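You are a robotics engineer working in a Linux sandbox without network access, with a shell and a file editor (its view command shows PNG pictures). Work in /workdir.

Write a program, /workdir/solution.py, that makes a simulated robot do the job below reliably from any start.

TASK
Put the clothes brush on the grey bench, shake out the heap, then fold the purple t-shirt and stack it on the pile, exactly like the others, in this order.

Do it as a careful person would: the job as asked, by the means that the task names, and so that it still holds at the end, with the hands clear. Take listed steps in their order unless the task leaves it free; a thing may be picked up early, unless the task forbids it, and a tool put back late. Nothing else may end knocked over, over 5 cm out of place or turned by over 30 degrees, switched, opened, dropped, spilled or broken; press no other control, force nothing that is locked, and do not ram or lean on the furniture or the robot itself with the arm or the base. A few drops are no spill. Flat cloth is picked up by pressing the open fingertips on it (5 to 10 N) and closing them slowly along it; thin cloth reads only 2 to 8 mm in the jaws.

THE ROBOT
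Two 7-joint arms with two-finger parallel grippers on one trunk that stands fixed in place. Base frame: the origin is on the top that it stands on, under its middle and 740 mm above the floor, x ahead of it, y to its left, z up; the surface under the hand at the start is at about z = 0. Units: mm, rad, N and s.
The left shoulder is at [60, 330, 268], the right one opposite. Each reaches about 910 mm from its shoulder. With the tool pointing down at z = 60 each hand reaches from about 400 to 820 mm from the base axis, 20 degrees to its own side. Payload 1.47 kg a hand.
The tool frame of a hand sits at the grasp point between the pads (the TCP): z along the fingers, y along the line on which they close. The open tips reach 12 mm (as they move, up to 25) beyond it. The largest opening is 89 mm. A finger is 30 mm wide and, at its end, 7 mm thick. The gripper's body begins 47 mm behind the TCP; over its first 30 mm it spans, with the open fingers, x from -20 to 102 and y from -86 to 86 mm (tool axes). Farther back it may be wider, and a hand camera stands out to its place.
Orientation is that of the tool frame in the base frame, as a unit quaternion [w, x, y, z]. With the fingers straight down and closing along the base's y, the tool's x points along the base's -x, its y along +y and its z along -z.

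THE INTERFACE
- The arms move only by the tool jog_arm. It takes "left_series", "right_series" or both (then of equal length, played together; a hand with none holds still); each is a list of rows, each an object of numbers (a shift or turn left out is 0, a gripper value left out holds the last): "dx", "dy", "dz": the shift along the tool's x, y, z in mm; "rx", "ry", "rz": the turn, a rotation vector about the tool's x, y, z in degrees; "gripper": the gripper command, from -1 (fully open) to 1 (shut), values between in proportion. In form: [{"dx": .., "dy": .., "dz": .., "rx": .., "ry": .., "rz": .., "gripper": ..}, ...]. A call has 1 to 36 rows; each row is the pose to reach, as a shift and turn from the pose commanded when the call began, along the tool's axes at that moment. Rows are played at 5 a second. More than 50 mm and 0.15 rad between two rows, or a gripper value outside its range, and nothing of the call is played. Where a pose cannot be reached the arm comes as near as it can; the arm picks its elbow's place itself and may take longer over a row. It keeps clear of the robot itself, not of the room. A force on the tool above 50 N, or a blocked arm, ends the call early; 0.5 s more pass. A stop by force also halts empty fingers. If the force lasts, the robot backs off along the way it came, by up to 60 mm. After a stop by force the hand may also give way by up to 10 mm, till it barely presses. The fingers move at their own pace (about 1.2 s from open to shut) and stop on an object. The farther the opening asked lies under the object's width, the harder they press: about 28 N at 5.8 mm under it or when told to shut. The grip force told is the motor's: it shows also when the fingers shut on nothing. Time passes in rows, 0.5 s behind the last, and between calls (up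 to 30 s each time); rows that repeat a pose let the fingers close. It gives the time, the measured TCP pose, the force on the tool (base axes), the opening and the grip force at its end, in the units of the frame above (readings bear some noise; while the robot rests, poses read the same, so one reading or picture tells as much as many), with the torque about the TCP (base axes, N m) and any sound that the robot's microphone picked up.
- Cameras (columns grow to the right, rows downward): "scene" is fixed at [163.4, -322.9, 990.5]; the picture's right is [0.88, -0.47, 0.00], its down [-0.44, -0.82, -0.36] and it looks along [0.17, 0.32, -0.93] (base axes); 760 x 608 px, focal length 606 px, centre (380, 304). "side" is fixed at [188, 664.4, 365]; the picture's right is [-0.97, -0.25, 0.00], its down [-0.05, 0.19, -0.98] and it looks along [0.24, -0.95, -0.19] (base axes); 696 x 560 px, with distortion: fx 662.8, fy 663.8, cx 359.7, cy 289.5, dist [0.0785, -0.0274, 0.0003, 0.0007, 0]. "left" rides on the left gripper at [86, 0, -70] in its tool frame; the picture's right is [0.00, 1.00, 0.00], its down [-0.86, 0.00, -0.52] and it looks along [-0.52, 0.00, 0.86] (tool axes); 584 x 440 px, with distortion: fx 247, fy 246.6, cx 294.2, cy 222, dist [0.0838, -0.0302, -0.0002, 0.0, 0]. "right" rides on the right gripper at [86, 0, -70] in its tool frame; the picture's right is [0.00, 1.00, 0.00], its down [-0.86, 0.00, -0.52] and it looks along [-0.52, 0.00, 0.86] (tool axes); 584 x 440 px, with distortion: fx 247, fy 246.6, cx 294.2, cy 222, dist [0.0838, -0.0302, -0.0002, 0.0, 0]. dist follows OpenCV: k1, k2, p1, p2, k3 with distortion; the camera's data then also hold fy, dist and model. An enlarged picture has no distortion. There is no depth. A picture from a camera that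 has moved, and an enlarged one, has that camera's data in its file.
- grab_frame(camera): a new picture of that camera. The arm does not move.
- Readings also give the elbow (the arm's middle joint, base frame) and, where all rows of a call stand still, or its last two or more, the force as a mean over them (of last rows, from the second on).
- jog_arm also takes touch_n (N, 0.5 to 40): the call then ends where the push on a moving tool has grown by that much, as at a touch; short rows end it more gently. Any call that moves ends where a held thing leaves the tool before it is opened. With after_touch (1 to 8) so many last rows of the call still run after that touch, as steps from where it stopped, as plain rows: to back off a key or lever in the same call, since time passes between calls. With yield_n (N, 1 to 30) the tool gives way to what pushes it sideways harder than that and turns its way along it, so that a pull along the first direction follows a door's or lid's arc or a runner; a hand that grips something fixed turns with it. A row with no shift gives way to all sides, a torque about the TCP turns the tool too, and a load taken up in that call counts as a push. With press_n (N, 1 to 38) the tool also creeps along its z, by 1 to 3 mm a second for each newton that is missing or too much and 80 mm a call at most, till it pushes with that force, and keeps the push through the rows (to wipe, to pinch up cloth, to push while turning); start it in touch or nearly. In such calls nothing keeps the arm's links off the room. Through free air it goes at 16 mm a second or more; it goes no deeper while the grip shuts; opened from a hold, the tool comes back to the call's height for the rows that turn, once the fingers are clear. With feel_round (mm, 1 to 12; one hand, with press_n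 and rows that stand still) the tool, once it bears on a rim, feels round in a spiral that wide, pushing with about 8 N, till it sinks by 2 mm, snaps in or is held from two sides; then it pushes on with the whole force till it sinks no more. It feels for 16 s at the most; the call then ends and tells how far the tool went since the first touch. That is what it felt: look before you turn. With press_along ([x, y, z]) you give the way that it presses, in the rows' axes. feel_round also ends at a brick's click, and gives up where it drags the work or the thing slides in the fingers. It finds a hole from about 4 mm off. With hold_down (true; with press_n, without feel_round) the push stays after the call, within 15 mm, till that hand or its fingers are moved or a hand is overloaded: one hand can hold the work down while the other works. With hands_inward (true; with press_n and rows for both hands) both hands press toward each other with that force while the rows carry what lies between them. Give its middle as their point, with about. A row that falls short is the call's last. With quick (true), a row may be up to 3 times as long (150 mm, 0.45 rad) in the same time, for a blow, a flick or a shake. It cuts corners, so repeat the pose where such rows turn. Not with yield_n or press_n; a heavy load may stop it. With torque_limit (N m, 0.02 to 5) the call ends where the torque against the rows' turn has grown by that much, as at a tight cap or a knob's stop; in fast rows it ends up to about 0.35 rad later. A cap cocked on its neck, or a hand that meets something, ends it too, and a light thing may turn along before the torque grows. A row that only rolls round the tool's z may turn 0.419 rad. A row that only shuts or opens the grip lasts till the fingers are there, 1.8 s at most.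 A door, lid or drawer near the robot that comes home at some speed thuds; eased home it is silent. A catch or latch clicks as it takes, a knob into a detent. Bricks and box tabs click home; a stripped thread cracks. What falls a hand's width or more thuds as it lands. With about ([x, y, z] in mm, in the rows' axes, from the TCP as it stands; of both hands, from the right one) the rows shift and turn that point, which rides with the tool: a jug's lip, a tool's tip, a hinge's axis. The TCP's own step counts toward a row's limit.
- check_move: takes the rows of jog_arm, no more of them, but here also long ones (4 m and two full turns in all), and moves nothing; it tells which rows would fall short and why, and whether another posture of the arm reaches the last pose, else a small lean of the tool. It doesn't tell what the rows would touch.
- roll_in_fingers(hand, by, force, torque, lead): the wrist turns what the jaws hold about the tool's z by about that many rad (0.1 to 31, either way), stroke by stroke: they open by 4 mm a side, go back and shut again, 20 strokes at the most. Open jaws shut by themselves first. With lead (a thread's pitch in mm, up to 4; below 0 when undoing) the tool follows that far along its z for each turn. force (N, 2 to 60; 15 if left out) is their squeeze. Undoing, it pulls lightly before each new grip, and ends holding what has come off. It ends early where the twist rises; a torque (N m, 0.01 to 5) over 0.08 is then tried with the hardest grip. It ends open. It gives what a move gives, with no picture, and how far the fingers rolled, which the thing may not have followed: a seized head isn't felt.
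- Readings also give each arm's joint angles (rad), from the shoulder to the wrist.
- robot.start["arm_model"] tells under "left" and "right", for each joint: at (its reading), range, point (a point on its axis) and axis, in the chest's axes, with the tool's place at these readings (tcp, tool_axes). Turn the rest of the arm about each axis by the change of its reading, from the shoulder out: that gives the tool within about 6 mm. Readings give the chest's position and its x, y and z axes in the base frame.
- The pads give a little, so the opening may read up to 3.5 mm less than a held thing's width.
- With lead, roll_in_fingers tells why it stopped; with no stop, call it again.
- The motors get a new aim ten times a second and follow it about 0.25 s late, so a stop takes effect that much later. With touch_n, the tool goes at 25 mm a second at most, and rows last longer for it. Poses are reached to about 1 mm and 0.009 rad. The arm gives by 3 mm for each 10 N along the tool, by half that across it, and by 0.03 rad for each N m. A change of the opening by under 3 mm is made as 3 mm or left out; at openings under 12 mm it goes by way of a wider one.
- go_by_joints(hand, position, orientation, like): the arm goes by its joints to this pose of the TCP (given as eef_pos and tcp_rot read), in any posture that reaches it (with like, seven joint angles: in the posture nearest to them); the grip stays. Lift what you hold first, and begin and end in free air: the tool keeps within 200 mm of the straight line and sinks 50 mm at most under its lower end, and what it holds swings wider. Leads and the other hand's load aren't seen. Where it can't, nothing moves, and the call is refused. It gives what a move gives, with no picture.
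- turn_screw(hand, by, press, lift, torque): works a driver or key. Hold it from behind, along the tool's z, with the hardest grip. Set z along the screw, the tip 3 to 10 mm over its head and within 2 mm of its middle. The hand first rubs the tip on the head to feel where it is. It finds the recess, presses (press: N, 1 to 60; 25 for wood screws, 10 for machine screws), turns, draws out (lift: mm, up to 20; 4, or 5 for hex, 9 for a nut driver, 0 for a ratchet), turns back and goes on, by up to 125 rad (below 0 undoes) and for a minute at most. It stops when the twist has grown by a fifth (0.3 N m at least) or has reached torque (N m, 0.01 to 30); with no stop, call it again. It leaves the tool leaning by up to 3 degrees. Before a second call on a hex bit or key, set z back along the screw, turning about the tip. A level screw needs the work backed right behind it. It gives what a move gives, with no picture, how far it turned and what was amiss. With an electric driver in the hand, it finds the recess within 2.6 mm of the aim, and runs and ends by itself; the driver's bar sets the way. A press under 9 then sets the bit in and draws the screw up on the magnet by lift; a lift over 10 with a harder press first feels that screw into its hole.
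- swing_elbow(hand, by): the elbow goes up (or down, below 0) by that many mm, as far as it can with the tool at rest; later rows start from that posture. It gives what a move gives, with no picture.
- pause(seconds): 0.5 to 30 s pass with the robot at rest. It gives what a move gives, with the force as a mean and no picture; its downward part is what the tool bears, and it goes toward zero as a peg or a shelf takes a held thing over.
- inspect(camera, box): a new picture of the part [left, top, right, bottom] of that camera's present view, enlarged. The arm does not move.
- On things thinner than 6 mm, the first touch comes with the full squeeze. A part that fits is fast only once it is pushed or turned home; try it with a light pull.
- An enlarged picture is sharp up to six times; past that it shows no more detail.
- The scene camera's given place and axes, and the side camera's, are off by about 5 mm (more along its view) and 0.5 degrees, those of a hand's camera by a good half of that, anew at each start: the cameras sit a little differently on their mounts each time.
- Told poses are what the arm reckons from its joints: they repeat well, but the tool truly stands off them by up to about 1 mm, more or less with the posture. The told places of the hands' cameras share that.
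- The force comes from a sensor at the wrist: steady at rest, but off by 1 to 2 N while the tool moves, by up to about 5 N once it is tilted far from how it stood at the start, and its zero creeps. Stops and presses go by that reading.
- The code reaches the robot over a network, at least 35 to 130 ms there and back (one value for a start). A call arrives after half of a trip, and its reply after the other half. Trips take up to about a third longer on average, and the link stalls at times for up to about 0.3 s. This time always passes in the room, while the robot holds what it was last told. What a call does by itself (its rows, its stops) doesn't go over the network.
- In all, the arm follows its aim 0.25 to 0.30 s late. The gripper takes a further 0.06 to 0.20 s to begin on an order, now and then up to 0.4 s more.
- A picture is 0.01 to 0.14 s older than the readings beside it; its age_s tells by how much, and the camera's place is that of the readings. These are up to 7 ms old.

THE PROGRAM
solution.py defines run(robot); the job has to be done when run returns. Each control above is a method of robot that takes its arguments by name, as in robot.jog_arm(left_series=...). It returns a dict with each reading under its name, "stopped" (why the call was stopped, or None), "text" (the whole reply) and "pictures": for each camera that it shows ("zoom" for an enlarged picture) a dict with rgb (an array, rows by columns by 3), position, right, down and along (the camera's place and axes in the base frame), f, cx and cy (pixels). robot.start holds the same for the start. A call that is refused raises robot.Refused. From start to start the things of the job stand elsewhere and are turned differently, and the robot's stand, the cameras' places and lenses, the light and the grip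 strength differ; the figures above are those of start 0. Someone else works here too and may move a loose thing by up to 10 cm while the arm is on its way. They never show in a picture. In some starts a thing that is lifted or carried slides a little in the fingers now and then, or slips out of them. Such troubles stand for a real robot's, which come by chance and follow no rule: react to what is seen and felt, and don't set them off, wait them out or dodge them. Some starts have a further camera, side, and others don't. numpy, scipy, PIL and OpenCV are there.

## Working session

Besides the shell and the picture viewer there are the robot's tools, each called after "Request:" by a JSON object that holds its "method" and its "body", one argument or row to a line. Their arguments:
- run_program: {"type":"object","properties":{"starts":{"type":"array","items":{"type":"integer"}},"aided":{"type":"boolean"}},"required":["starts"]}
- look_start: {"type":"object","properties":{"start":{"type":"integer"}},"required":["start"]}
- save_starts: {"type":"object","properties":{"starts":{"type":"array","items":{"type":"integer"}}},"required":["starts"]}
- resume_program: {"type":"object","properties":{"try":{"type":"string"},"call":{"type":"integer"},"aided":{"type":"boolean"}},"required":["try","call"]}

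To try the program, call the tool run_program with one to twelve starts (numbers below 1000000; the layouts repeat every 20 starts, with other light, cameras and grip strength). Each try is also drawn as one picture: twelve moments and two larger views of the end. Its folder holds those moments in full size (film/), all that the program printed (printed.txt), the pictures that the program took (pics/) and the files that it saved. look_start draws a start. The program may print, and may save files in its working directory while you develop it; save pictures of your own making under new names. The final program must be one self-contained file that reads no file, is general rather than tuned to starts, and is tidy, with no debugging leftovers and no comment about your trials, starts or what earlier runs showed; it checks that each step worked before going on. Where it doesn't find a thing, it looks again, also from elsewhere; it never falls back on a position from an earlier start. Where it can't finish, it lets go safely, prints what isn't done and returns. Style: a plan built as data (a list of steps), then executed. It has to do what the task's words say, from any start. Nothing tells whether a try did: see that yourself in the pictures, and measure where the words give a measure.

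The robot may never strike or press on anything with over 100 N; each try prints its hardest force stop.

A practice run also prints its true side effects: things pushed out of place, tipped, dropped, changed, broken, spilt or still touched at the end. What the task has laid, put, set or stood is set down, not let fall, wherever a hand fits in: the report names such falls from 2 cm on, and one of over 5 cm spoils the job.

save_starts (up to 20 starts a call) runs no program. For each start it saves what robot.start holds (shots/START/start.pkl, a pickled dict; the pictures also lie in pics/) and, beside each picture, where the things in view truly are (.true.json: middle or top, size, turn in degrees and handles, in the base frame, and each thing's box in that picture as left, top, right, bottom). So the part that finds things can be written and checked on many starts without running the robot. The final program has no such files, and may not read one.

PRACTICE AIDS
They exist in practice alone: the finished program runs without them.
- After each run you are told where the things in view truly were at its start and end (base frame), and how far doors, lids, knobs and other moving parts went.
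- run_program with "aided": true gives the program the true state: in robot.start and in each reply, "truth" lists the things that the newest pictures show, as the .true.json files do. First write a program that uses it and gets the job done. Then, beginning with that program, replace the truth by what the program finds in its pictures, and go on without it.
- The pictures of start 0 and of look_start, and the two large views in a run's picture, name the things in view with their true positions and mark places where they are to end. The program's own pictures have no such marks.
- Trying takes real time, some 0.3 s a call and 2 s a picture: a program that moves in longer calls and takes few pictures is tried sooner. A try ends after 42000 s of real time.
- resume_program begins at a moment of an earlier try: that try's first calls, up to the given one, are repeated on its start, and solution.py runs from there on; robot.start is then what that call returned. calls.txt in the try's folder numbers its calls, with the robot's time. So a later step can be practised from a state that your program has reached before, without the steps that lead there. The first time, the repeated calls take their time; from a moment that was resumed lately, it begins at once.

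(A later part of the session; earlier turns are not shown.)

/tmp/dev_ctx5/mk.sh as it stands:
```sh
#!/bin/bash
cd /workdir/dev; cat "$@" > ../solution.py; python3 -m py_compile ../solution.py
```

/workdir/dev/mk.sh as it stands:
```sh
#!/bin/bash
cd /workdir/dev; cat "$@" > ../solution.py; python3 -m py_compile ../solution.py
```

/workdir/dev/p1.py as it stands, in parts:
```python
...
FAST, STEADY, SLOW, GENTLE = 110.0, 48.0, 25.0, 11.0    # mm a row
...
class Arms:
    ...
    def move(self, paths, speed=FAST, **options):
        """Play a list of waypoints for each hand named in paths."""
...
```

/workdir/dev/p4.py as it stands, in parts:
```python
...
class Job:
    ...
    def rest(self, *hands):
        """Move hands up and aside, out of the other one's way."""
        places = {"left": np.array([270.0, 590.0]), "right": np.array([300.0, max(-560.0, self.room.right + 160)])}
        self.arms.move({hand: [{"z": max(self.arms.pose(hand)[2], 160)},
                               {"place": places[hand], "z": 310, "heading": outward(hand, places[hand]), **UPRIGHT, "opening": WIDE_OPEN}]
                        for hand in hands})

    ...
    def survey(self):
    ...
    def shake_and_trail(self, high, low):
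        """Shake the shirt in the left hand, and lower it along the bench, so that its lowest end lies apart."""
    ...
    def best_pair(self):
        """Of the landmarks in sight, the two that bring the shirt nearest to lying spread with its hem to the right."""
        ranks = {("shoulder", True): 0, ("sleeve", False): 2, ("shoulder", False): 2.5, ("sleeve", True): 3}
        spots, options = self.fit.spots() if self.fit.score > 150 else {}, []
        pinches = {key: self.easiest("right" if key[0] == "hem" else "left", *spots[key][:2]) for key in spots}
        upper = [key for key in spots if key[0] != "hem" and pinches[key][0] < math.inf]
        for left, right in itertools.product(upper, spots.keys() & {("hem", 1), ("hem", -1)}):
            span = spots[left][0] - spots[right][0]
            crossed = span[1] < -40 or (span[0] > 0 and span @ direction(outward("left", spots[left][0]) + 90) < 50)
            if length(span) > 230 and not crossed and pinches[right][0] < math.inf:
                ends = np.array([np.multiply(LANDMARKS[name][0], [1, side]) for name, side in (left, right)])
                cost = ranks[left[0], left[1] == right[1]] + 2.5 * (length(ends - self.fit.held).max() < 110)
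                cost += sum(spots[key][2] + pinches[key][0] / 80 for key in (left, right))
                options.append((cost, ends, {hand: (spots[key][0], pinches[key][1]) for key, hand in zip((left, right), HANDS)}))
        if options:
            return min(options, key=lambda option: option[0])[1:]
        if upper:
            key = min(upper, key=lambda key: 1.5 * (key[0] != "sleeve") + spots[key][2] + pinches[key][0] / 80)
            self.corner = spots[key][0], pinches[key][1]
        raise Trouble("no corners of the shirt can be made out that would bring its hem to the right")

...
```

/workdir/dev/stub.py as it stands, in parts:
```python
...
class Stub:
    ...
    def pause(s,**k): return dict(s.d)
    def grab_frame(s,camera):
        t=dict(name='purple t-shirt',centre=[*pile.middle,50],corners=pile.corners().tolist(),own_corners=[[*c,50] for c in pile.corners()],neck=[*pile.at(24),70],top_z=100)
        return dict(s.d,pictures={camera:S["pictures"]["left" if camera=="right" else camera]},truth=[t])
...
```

```bash
cd /workdir && cat > /tmp/t3.py <<'E'
import cv2,glob,numpy as np
rows=[]
for d in ('010_start1','013_start21','017_start61'):
    f=sorted(glob.glob(f'/workdir/runs/{d}/s[0-9]*.jpg')); print(d,len(f))
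    if not f: continue
    rows.append(np.hstack([cv2.resize(np.clip(cv2.imread(f[i])[:,:700]*1.7,0,255).astype('u1'),(450,360)) for i in (0,1,3,-1)]))
cv2.imwrite('/tmp/m.png',np.vstack(rows))
E
python3 /tmp/t3.py
```

```text
010_start1 20
013_start21 21
017_start61 46
```

View /tmp/m.png

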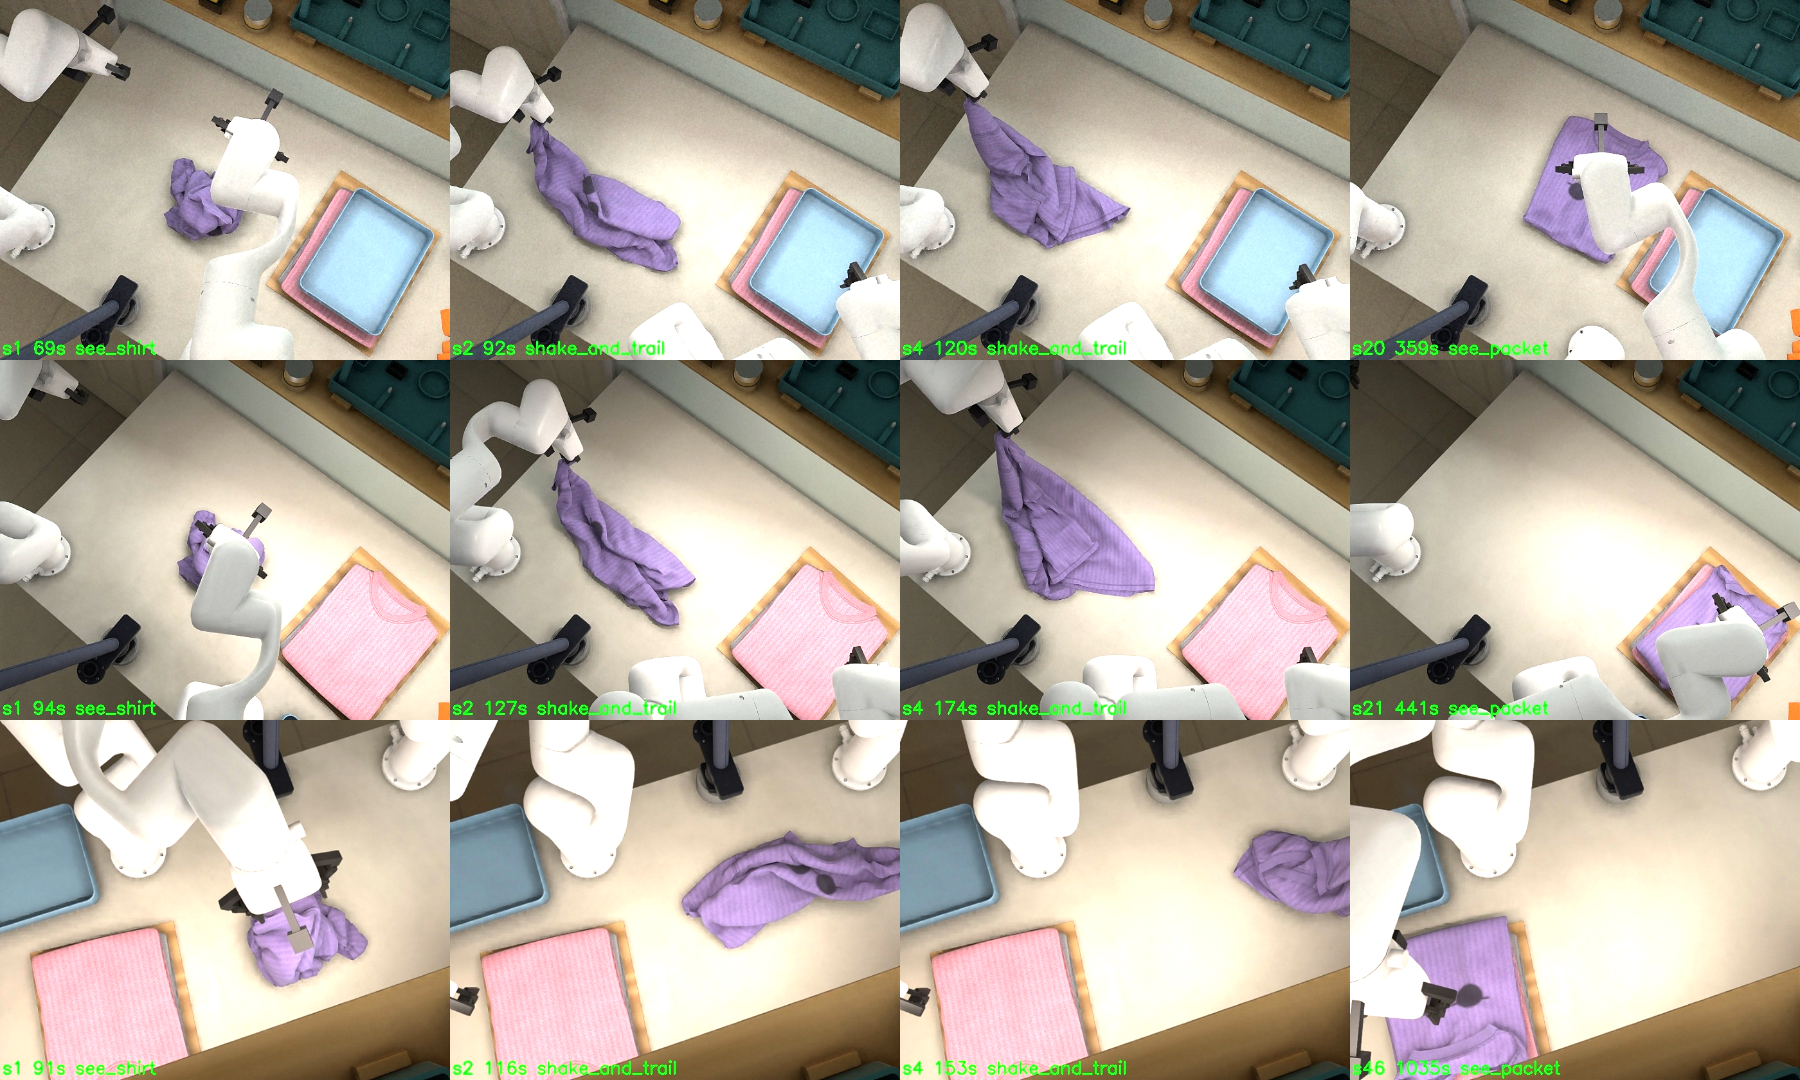

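```bash
cd /workdir && tail -2 runs/006_start1/calls.txt | cut -c1-200; cut -c1-200 runs/006_start1/log.txt | tail -25; cat > dev/e12.py <<'E'

def run(robot):
    import os, re
    no = int(re.findall(r'\d+', os.getcwd())[-1]); job = Job(robot)
    if no == 1:
        for _ in range(16): robot.pause(seconds=30)
        return
    job.survey()
    if no == 61:
        job.rest('right'); job.shake_and_trail(740, 160); job.shake_and_trail(840, 300); return
    ims = []
    for hand, place, heading, tilt in (('left', [260, 200], 0, 85), ('left', [260, -50], 0, 85), ('right', [260, -450], 0, 85), ('right', [260, -650], -20, 85), ('right', [100, -650], -90, 85), ('right', [-100, -650], -140, 85)):
        try:
            job.arms.move({hand: [{'place': place, 'z': 600}, {'z': 900, 'heading': heading, 'tilt': tilt}]}, speed=STEADY)
        except Exception as e: print(e)
        r = robot.grab_frame(camera=hand); ims.append(np.clip(r['pictures'][hand]['rgb'][..., ::-1] * 1.8, 0, 255).astype('u1'))
        print([(t['name'], t.get('centre'), t.get('size')) for t in r.get('truth', []) if 'basket' in t['name']])
    cv2.imwrite('around.png', np.vstack([np.hstack(ims[:3]), np.hstack(ims[3:])]))
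E
bash dev/mk.sh p1.py p2.py p3.py p4.py e12.py
```

```text
66 131.9 s grab_frame
67 131.9 s grab_frame
pic side ([[289.0, -140.0, 380.0], [282.0, -20.0, 145.0], [227.0, -113.0, 420.0], [283.0, -87.0, 913.0]], [260.0, -90.0, 801.0], 0.08)
[2359s clk 101.6] line stop=None | l [330.0, 279.5, 539.0] F[-0.1, -0.3, -0.5] gap 4.3 g27.9 | r [300.8, -450.8, 331.1] F[-0.2, 0.5, 0.1] gap 88.8 g0.0
[2414s clk 103.0] move stop=None | l [329.8, 279.4, 539.1] F[-0.1, -0.4, -0.7] gap 4.3 g28.5 | r [279.9, -190.5, 250.0] F[0.1, -0.2, -0.2] gap 74.9 g0.2
pic right ([[351.0, 238.0, 12.0], [235.0, 137.0, 2.0], [402.0, 246.0, 33.0], [361.0, 278.0, 528.0]], [361.0, 251.0, 414.0], 0.09)
pic side ([[351.0, 238.0, 12.0], [235.0, 137.0, 2.0], [400.0, 244.0, 33.0], [361.0, 278.0, 528.0]], [361.0, 251.0, 414.0], 0.09)
rope 719.7219853831693 [216.01253764 140.28707666]
[2475s clk 104.6] move stop=None | l [329.9, 279.4, 539.1] F[0.0, -0.4, -1.0] gap 4.3 g28.2 | r [299.4, -450.5, 326.1] F[0.1, 0.4, -0.1] gap 74.9 g0.1
[2606s clk 107.4] line stop=None | l [327.3, 378.9, 70.2] F[0.3, -0.4, 0.6] gap 4.3 g27.5 | r [299.7, -450.6, 326.2] F[0.0, 0.6, 0.3] gap 74.9 g0.1
[2688s clk 109.2] grip stop=None | l [327.7, 379.3, 70.5] F[0.2, -0.1, 0.4] gap 69.6 g0.0 | r [299.8, -450.6, 326.3] F[0.0, 0.7, 0.4] gap 74.9 g0.1
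[2733s clk 110.4] move stop=None | l [326.8, 379.5, 269.5] F[-0.1, -0.4, -0.2] gap 69.6 g0.0 | r [299.8, -450.5, 326.4] F[-0.1, 0.7, 0.2] gap 74.9 g0.1
[2754s clk 111.8] move stop=None | l [160.8, 179.9, 251.3] F[0.0, -0.2, 0.6] gap 74.9 g0.0 | r [299.7, -450.6, 326.4] F[0.0, 0.3, 0.1] gap 74.9 g0.1
pic left ([[357.0, 239.0, 9.0], [235.0, 137.0, 2.0], [424.0, 252.0, 3.0], [339.0, 367.0, 40.0]], [281.0, 410.0, 46.0], 0.19)
tip [240. 139.] [0.39 0.92]
[2773s clk 113.8] move stop=None | l [248.0, 161.0, 74.4] F[-0.2, -0.3, -0.1] gap 59.7 g0.0 | r [299.7, -450.6, 326.5] F[-0.2, 0.7, 0.4] gap 74.9 g0.1
[2818s clk 115.0] down stop=None | l [250.6, 162.1, 25.9] F[-1.0, 0.3, 7.4] gap 60.7 g2.4 | r [299.6, -450.6, 326.5] F[-0.1, 0.6, 0.4] gap 74.9 g0.0
[3032s clk 119.9] pinch stop=None | l [251.7, 161.2, 32.8] F[0.2, -1.4, 5.8] gap 9.6 g28.2 | r [299.6, -450.6, 326.5] F[0.0, 0.7, 0.4] gap 74.9 g0.1
[3077s clk 121.1] lift stop=None | l [248.2, 163.3, 77.8] F[0.3, -0.4, 0.0] gap 8.9 g26.2 | r [299.7, -450.6, 326.5] F[-0.2, 0.8, 0.3] gap 74.9 g0.1
[3157s clk 123.5] move stop=None | l [272.7, -59.0, 494.5] F[0.1, -0.1, -1.2] gap 8.2 g25.8 | r [299.7, -450.5, 326.5] F[-0.4, 0.8, 0.4] gap 74.9 g0.1
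[3210s clk 125.4] move stop=None | l [270.6, -60.7, 899.9] F[-0.2, -0.2, -0.8] gap 8.2 g25.4 | r [299.7, -450.6, 326.5] F[-0.3, 0.6, 0.4] gap 74.9 g0.1
[3262s clk 127.2] shake stop=None | l [270.2, -60.1, 899.8] F[-0.1, -0.1, -1.0] gap 8.2 g25.6 | r [299.7, -450.5, 326.5] F[-0.3, 0.5, 0.0] gap 74.9 g0.1
pic side ([[363.0, -24.0, 586.0], [285.0, -135.0, 883.0], [325.0, 0.0, 491.0], [306.0, -162.0, 300.0]], [281.0, -110.0, 366.0], 0.09)
[3354s clk 130.4] line stop=None | l [330.2, 280.5, 541.2] F[0.0, -0.2, -0.8] gap 8.2 g24.7 | r [299.6, -450.5, 326.5] F[-0.1, 0.6, 0.0] gap 74.9 g0.2
[3391s clk 131.8] move stop=None | l [330.0, 280.5, 541.1] F[0.1, -0.4, -0.7] gap 8.2 g24.9 | r [279.1, -189.6, 250.6] F[0.0, 0.6, 0.4] gap 74.9 g0.0
pic right ([[294.0, 379.0, 225.0], [376.0, 260.0, 480.0], [254.0, 335.0, 142.0], [391.0, 180.0, 1.0]], [310.0, 264.0, 11.0], 0.11)
pic side ([[296.0, 380.0, 225.0], [377.0, 261.0, 480.0], [256.0, 336.0, 143.0], [391.0, 180.0, 1.0]], [309.0, 263.0, 11.0], 0.11)
```

Request:
{"method": "run_program", "body": {
  "starts": [1,21,61],
  "aided": true
}}

```text
start 1: the program ran to its end; ended at 489 s after 16 calls; force stops 0; side effects: none; picture: runs/024_start1/film.png
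truly, at the start (base frame, mm): clothes brush middle [396.0, -383.0, 59.0], turned -11.0 degrees; grey bench top [345.0, -253.0, 0.0], turned -90.0 degrees; purple t-shirt middle [353.0, -65.0, 44.0], its own corners (two of the hem, then the upper outer ends) [[447.0, -58.0, 3.0], [343.0, -84.0, 2.0], [434.0, 59.0, 12.0], [422.0, -125.0, 1.0]], the middle of its top edge [244.0, -34.0, 4.0], 12% lying open; laundry tray middle [401.0, 203.0, 25.0], turned 177.0 degrees; folded pink t-shirt middle [409.0, -484.0, 34.0], turned -94.0 degrees; folded grey t-shirt middle [426.0, -486.0, 14.0], turned -97.0 degrees; shirt board middle [416.0, -480.0, 3.0], turned -95.0 degrees
truly, at the end (base frame, mm): clothes brush middle [396.0, -383.0, 59.0], turned -11.0 degrees; grey bench top [345.0, -253.0, 0.0], turned -90.0 degrees; purple t-shirt middle [353.0, -65.0, 44.0], its own corners (two of the hem, then the upper outer ends) [[447.0, -58.0, 3.0], [343.0, -84.0, 2.0], [434.0, 59.0, 12.0], [422.0, -125.0, 1.0]], the middle of its top edge [244.0, -34.0, 4.0], 12% lying open; laundry tray middle [401.0, 203.0, 25.0], turned 177.0 degrees; folded pink t-shirt middle [409.0, -484.0, 34.0], turned -94.0 degrees; folded grey t-shirt middle [426.0, -486.0, 14.0], turned -97.0 degrees; shirt board middle [416.0, -480.0, 3.0], turned -95.0 degrees

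start 21: the program ran to its end; ended at 50 s after 23 calls; force stops 0; side effects: none; picture: runs/024_start21/film.png
truly, at the start (base frame, mm): clothes brush middle [396.0, -383.0, 59.0], turned -11.0 degrees; grey bench top [345.0, -253.0, 0.0], turned -90.0 degrees; purple t-shirt middle [353.0, -65.0, 44.0], its own corners (two of the hem, then the upper outer ends) [[447.0, -58.0, 3.0], [343.0, -84.0, 2.0], [434.0, 59.0, 12.0], [422.0, -125.0, 1.0]], the middle of its top edge [244.0, -34.0, 4.0], 12% lying open; folded pink t-shirt middle [409.0, -484.0, 34.0], turned -94.0 degrees; folded grey t-shirt middle [426.0, -486.0, 14.0], turned -97.0 degrees; laundry tray middle [401.0, 203.0, 25.0], turned 177.0 degrees; shirt board middle [416.0, -480.0, 3.0], turned -95.0 degrees
truly, at the end (base frame, mm): clothes brush middle [396.0, -383.0, 59.0], turned -11.0 degrees; purple t-shirt middle [353.0, -65.0, 44.0], its own corners (two of the hem, then the upper outer ends) [[447.0, -58.0, 3.0], [343.0, -84.0, 2.0], [434.0, 59.0, 12.0], [422.0, -125.0, 1.0]], the middle of its top edge [244.0, -34.0, 4.0], 12% lying open
[]
[]
[]
[]
[]
[]

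start 61: the program ran to its end; ended at 36 s after 13 calls; force stops 0; side effects: none; picture: runs/024_start61/film.png
truly, at the start (base frame, mm): clothes brush middle [396.0, -383.0, 59.0], turned -11.0 degrees; grey bench top [345.0, -253.0, 0.0], turned -90.0 degrees; purple t-shirt middle [353.0, -65.0, 44.0], its own corners (two of the hem, then the upper outer ends) [[447.0, -58.0, 3.0], [343.0, -84.0, 2.0], [434.0, 59.0, 12.0], [422.0, -125.0, 1.0]], the middle of its top edge [244.0, -34.0, 4.0], 12% lying open; folded pink t-shirt middle [409.0, -484.0, 34.0], turned -94.0 degrees; folded grey t-shirt middle [426.0, -486.0, 14.0], turned -97.0 degrees; laundry tray middle [401.0, 203.0, 25.0], turned 177.0 degrees; shirt board middle [416.0, -480.0, 3.0], turned -95.0 degrees
truly, at the end (base frame, mm): clothes brush middle [396.0, -383.0, 59.0], turned -11.0 degrees; grey bench top [345.0, -253.0, 0.0], turned -90.0 degrees; purple t-shirt middle [353.0, -65.0, 44.0], its own corners (two of the hem, then the upper outer ends) [[447.0, -58.0, 3.0], [343.0, -84.0, 2.0], [434.0, 59.0, 12.0], [422.0, -125.0, 1.0]], the middle of its top edge [244.0, -34.0, 4.0], 12% lying open; folded pink t-shirt middle [409.0, -484.0, 34.0], turned -94.0 degrees; laundry tray middle [401.0, 203.0, 25.0], turned 177.0 degrees; folded grey t-shirt middle [426.0, -486.0, 14.0], turned -97.0 degrees; shirt board middle [416.0, -480.0, 3.0], turned -95.0 degrees; orange cloth middle [357.0, -827.0, 20.0], its own corners [[300.0, -777.0, 1.0], [266.0, -842.0, 8.0], [453.0, -858.0, 1.0], [405.0, -735.0, 1.0]], 23% lying open
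```

View /workdir/runs/024_start21/around.png

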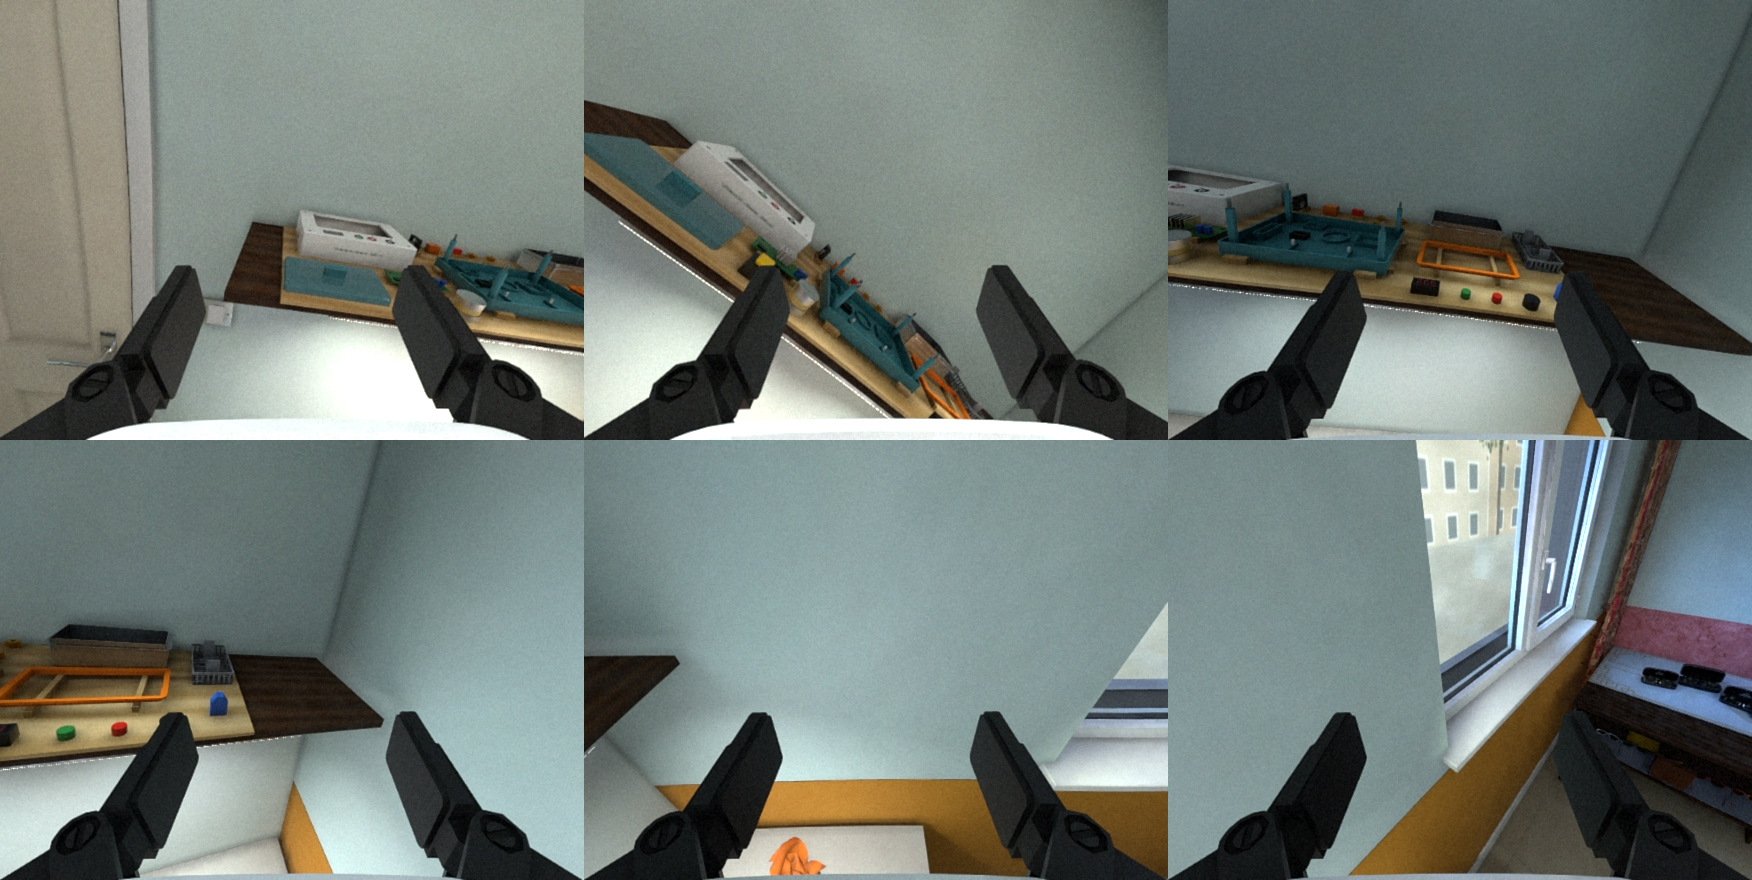

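```bash
cd /workdir; awk '$1>=1072 && $1<=1087' runs/017_start64/log.txt | grep -v TRUE | cut -c1-420; echo; awk '$1>=790 && $1<=809' runs/017_start65/log.txt | grep -v -E 'TRUE|UNWIND' | cut -c1-220; grep -B1 "place to pinch is out" runs/017_start{65,71}/log.txt | grep '> pinch' | cut -c1-200
```

```text
1073.0   jog 36 {quick: True}  | l [317, 549, 430, 5, 2] gap 4.4 g27.8 F[-0.6, 0.2, -1.0] e[-33, 349, 550] q[-0.0, -0.5, -0.4, -0.2, -0.4]
1074.5 UNWIND left (-0.7, -0.4, -0.0, 1.8, -0.0, 1.7, -0.6)
1076.2   jog 5 {quick: True}  | l [369, 680, 299, 49, 0] gap 4.4 g27.8 F[-0.8, 0.3, -0.6] e[86, 361, 563] q[-0.8, -0.0, -0.0, -0.0, 0.0]
1076.2 < shake_and_trail ([270.0, 206.3], [370.0, 680.0])
1076.2 SHOT 42 shake_and_trail
1077.5   jog 2 {quick: True}  | r [347, -299, 305, -12, 3] gap 88.8 g0.0 F[0.4, -0.5, 0.5] e[-93, -296, 521] q[-0.2, -0.7, 0.2, 0.1, 0.2]
1078.5 UNWIND right (0.1, -0.7, 0.0, 2.4, 0.0, 1.4, 0.3)
1079.7   jog 3 {quick: True}  | r [306, -110, 297, -8, 3] gap 88.8 g0.2 F[0.6, 0.1, 0.4] e[-68, -343, 536] q[0.2, -0.6, 0.4, 0.2, 0.7]
1081.0 UNWIND right (0.8, -0.6, -0.0, 2.3, -0.0, 1.3, 0.9)
1083.2   jog 4 {quick: True}  | r [228, 161, 281, 0, 22] gap 88.8 g0.1 F[0.4, -0.2, 0.1] e[44, -321, 565] q[0.9, -0.2, 0.4, 0.1, 1.2]
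1083.2 > pinch ({right: ([239.5, 243.4], 85.6)}) {top: 8}
1084.5   jog 6 {quick: True}  | r [232, 196, 221, 36, 13] gap 60.0 g0.1 F[0.3, -0.4, 0.3] e[94, -257, 555] q[0.9, 0.1, 0.4, -0.0, 0.7]
1084.5    TEXT ([-8.7, -52.1, 82.5]) {stopped: None, clock: 1084.5, right hand out of reach, approached as far as the arm can: row 3 (row 3: the arm would meet the other arm; short by 14.0 mm and 0.122 rad), right joints allow a turn about the tool's z of: (2.4, -1.2), hardest press of base, trunk or arm so far: 67 N, stops so far: 1} clock: 1084.5 / left_eef_pos: [368.9, 679.4, 321.2] / left_tcp_rot: [-0.002, 0.912,
1086.3   jog 3 {quick: True}  | r [234, 209, 198, 56, 7] gap 60.0 g0.1 F[0.6, 0.0, 0.4] e[117, -226, 541] q[0.9, 0.2, 0.4, -0.1, 0.4]
1086.3    TEXT ([-4.3, -30.3, 48.3]) {stopped: None, clock: 1086.3, right hand out of reach, approached as far as the arm can: row 2 (row 2: the arm would meet the other arm; short by 29.0 mm and 0.279 rad), right joints allow a turn about the tool's z of: (2.8, -0.9), hardest press of base, trunk or arm so far: 67 N, stops so far: 1} clock: 1086.3 / left_eef_pos: [369.0, 679.2, 321.1] / left_tcp_rot: [-0.002, 0.912,
1086.3 !!!!! shake out the heap Refused('row 1 steps farther than a row can; nothing moved') Traceback (most recent call last):

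 790.7   jog 6 {quick: True}  | l [407, 688, 340, 0, 22] gap 88.7 g0.0 F[0.1, 0.3, -0.1] e[39, 317, 565] q[-0.7, -0.3, -0.1, -0.0, -0.8] | r [384, 289, 341, 0, 22] gap 88.7 g0.0 F[-0.2, -0.8, -0.4] e[178, -184, 499] q[0.
 792.8   jog 4 {quick: True}  | l [268, 764, 340, 0, 22] gap 88.7 g0.0 F[0.0, 0.4, -0.2] e[23, 303, 562] q[-0.9, -0.3, -0.2, -0.1, -1.1] | r [266, 245, 339, 0, 22] gap 88.7 g0.0 F[-0.2, -0.5, -0.7] e[108, -253, 551] q[0.
 792.8 SHOT 27 see_shirt
 796.2   jog 5 {quick: True}  | r [283, -49, 327, -7, 0] gap 88.7 g0.0 F[-0.4, -0.5, -0.4] e[-11, -354, 556] q[0.5, -0.4, 0.3, 0.1, 0.9]
 800.4   jog 3 {quick: True}  | r [370, -219, 317, -12, 0] gap 88.7 g0.0 F[-0.4, -0.6, -0.9] e[-7, -416, 545] q[0.8, -0.5, -0.3, -0.2, 0.7]
 804.7   jog 3 {quick: True}  | r [301, -396, 310, -16, 0] gap 88.7 g0.0 F[-0.4, -0.3, -0.8] e[-118, -371, 503] q[0.2, -0.8, -0.3, -0.2, 0.2]
 806.9 > pinch ({left: ([195.6, 401.4], -40.2)}) {top: 10.0}
 808.3   jog 3 {quick: True}  | l [268, 764, 150, 0, 0] gap 60.0 g0.1 F[0.6, 0.7, -0.2] e[102, 400, 554] q[-0.9, 0.1, -0.3, 0.0, -1.2]
 808.3 > pinch ({left: ([222.7, 433.4], -40.2)}) {top: 15.0}
 808.3 !!!!! shake out the heap Trouble('the place to pinch is out of reach') 
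runs/017_start65/log.txt- 808.3 > pinch ({left: ([222.7, 433.4], -40.2)}) {top: 15.0}
runs/017_start65/log.txt- 882.6 > pinch ({left: ([221.3, 440.8], -48.6)}) {top: 15.0}
runs/017_start71/log.txt- 611.5 > pinch ({left: ([230.9, 386.0], -64.6)}) {top: 15.0}
runs/017_start71/log.txt- 680.1 > pinch ({left: ([200.6, 428.8], -55.8)}) {top: 15.0}
runs/017_start71/log.txt- 745.6 > pinch ({left: ([207.9, 429.3], -44.8)}) {top: 15.0}
```

```bash
cd /workdir && cat dev/story.py dev/dm.py dev/pinches.py | cut -c1-260; grep TRUE runs/017_start61/log.txt | head -2
```

```text
# story.py run start... : compact sequence of events
import sys,re,ast
for s in sys.argv[2:]:
    out=[]
    for l in open(f'/workdir/runs/{sys.argv[1]}_start{s}/log.txt'):
        t=l.split()[0]
        if '=====' in l and not any(k in l for k in ('look over','brush','make room')): out.append('\n  ['+re.sub(r'the |fold ','',l.split('=====')[1].split('real')[0].strip())[:11]+' '+t.split('.')[0]+'s '+l.split('real')[1].split()[0]+'m]')
        elif '!!!!!' in l: out.append('!!'+l.split('(',1)[1][1:42])
        elif '> shake_and_trail' in l: out.append('shk'+l.split('(')[1][:3])
        elif '> stretch' in l: out.append('str')
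        elif '> lay_away' in l: out.append('away')
        elif '> lay_toward' in l: out.append('toward')
        elif ' FIT ' in l:
            m=re.search(r'FIT (\d+) (\S+) held (\[\[.*?\]\]) up (\w+) ends (\S+)',l); h=ast.literal_eval(m[3])
            out.append(f"d{m[1]}<{float(m[2]):.0f} {h[0][0]:.0f},{h[0][1]:.0f}/{h[1][0]:.0f},{h[1][1]:.0f}{' U' if m[4]=='True' else ''}{' E' if m[5]!='None' else ''}>")
    print(s,' '.join(out))
# dm.py width cols run start...  : the fit pictures of starts, one row each
import sys,glob,cv2,numpy as np,re
w,cols,run=int(sys.argv[1]),int(sys.argv[2]),sys.argv[3]; ims=[]
for s in sys.argv[4:]:
    d=f'/workdir/runs/{run}_start{s}'; ns=[int(l.split()[2]) for l in open(d+'/log.txt') if ' FIT ' in l]; row=[]
    for n in ns:
        im=cv2.imread(f'{d}/d{n:02d}.png'); im=cv2.resize(im,(w,int(w*.64)),interpolation=cv2.INTER_AREA); cv2.putText(im,s,(3,int(w*.62)),0,.6,(0,255,255),2); row.append(im)
    ims+=row+[np.zeros((int(w*.64),w,3),'u1')]*(-len(row)%cols)
cv2.imwrite('/tmp/m.png',np.vstack([np.hstack(ims[i:i+cols]) for i in range(0,len(ims),cols)]))
import sys,re,glob
for d in sorted(glob.glob(f'/workdir/runs/{sys.argv[1]}_start*')):
    L=open(d+'/log.txt').read().split('\n'); step=''; out=[]
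    for i,l in enumerate(L):
        if '=====' in l: step=l.split('=====')[1].split('real')[0].replace('the ','').replace('fold ','').strip()[:6]
        if 'press_n: 6' in l and 'jog' in l and step in ('spread','first ','second'):
            g=re.findall(r'\| (\w) \[(\S+) (\S+) (\S+) .*?gap (\S+) g(\S+)',l)
            t0=float(L[i-1].split()[0]) if L[i-1].split() else 0
            nx=next((m for m in L[i:] if ' FIT ' in m or 'check_shape' in m or '!!!' in m),'')
            later=next((m for m in L[i+1:] if 'touch_n: 3' in m),''); g2=re.findall(r'gap (\S+)',later)
            tr=next((m for m in L[i+1:] if 'TRUE {' in m),''); 
            res=re.search(r'FIT (\d+) (\S+) held (\[\[.*?\]\])',nx)
            print(d[-2:],step,' '.join(f'{h}({x}{y}{z[:-1]}) {a}/{f}' for h,x,y,z,a,f in g),f'{float(l.split()[0])-t0:.0f}s',g2 if step!='second' else '', (res[1],res[2][:-2],re.sub(r'\.\d','',res[3])) if res else nx[7:90])
  90.7 TRUE {centre: [353.0, -65.0], corners: [[268.0, 34.0], [290.0, -141.0], [443.0, -136.0], [425.0, 78.0]], top_z: 144.0, own_corners: [[447.0, -58.0], [343.0, -84.0], [434.0, 68.0], [422.0, -125.0]], lies_open: 0.1, neck: [244.0, -34.0]}
 130.0 TRUE {centre: [295.0, 83.0], corners: [[221.0, -140.0], [271.0, -167.0], [503.0, 316.0], [364.0, 345.0]], top_z: 73.0, own_corners: [[231.0, -93.0], [319.0, -39.0], [493.0, 296.0], [245.0, -165.0]], lies_open: 0.2, neck: [218.0, 182.0]}
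```

```bash
cd /workdir && python3 dev/story.py 017 61 63 64 65 66 70 | grep -v -E "take hem|hem over|check f|take fol|stack it|square|put tray|clear h" | sed 's/no corners of the shirt can be made out t/NOCORNER/' | tr -d '\n' | sed -E 's/ +/ /g; s/(6[1-6]|70) \[shake/\n\1 [shake/g'; python3 dev/dm.py 300 6 017 61 63 64 65 66
```

```text
61 [shake out h 78s 2m] shk740 shk840 shk840 str away [spread shir 233s 46m] d10<902 659,248/135,-332> !!NOCORNER [shake out h 248s 46m] shk840 str away [spread shir 304s 67m] d13<94 128,296/580,-218> !!NOCORNER [shake out h 323s 67m] shk840 str away [spread shir 403s 90m] d18<996 659,-226/112,303> !!NOCORNER [shake out h 416s 91m] shk840 str away [spread shir 474s 113m] d21<88 144,-280/605,213> !!NOCORNER [shake out h 488s 113m] shk740 shk840 shk840 shk840 !!the shirt does not hang loose') [shake out h 704s 158m] shk740 shk840 str away [spread shir 806s 175m] d43<1045 162,-318/612,224 U> str toward d45<546 100,-172/626,-208 U E> [first side 863s 185m] str toward d48<953 28,-132/646,-138 E> [second side 903s 193m] 63 !!the fingers did not close on the thing') [shake out h 99s 1m] shk740 shk840 str away [spread shir 225s 47m] d9<289 666,-226/68,229> !!NOCORNER [shake out h 248s 47m] shk840 str away [spread shir 310s 74m] d14<711 584,198/80,-312> !!NOCORNER [shake out h 337s 74m] shk840 str away [spread shir 391s 95m] d19<28 118,-235/638,182> !!NOCORNER [shake out h 422s 95m] shk840 str away [spread shir 503s 117m] d27<679 598,263/127,-273> !!NOCORNER [shake out h 535s 118m] shk840 str away [spread shir 593s 134m] d32<903 220,-324/216,349> str away d36<658 100,265/601,-189> str toward d39<422 126,-206/668,-165 E> [first side 715s 163m] str toward d42<863 47,-145/650,-145 U E> str toward d45<977 30,-138/648,-149 E> [second side 787s 174m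] Traceback (most recent call last):
  File "/workdir/dev/story.py", line 6, in <module>
    t=l.split()[0]
      ~~~~~~~~~^^^
IndexError: list index out of range
```

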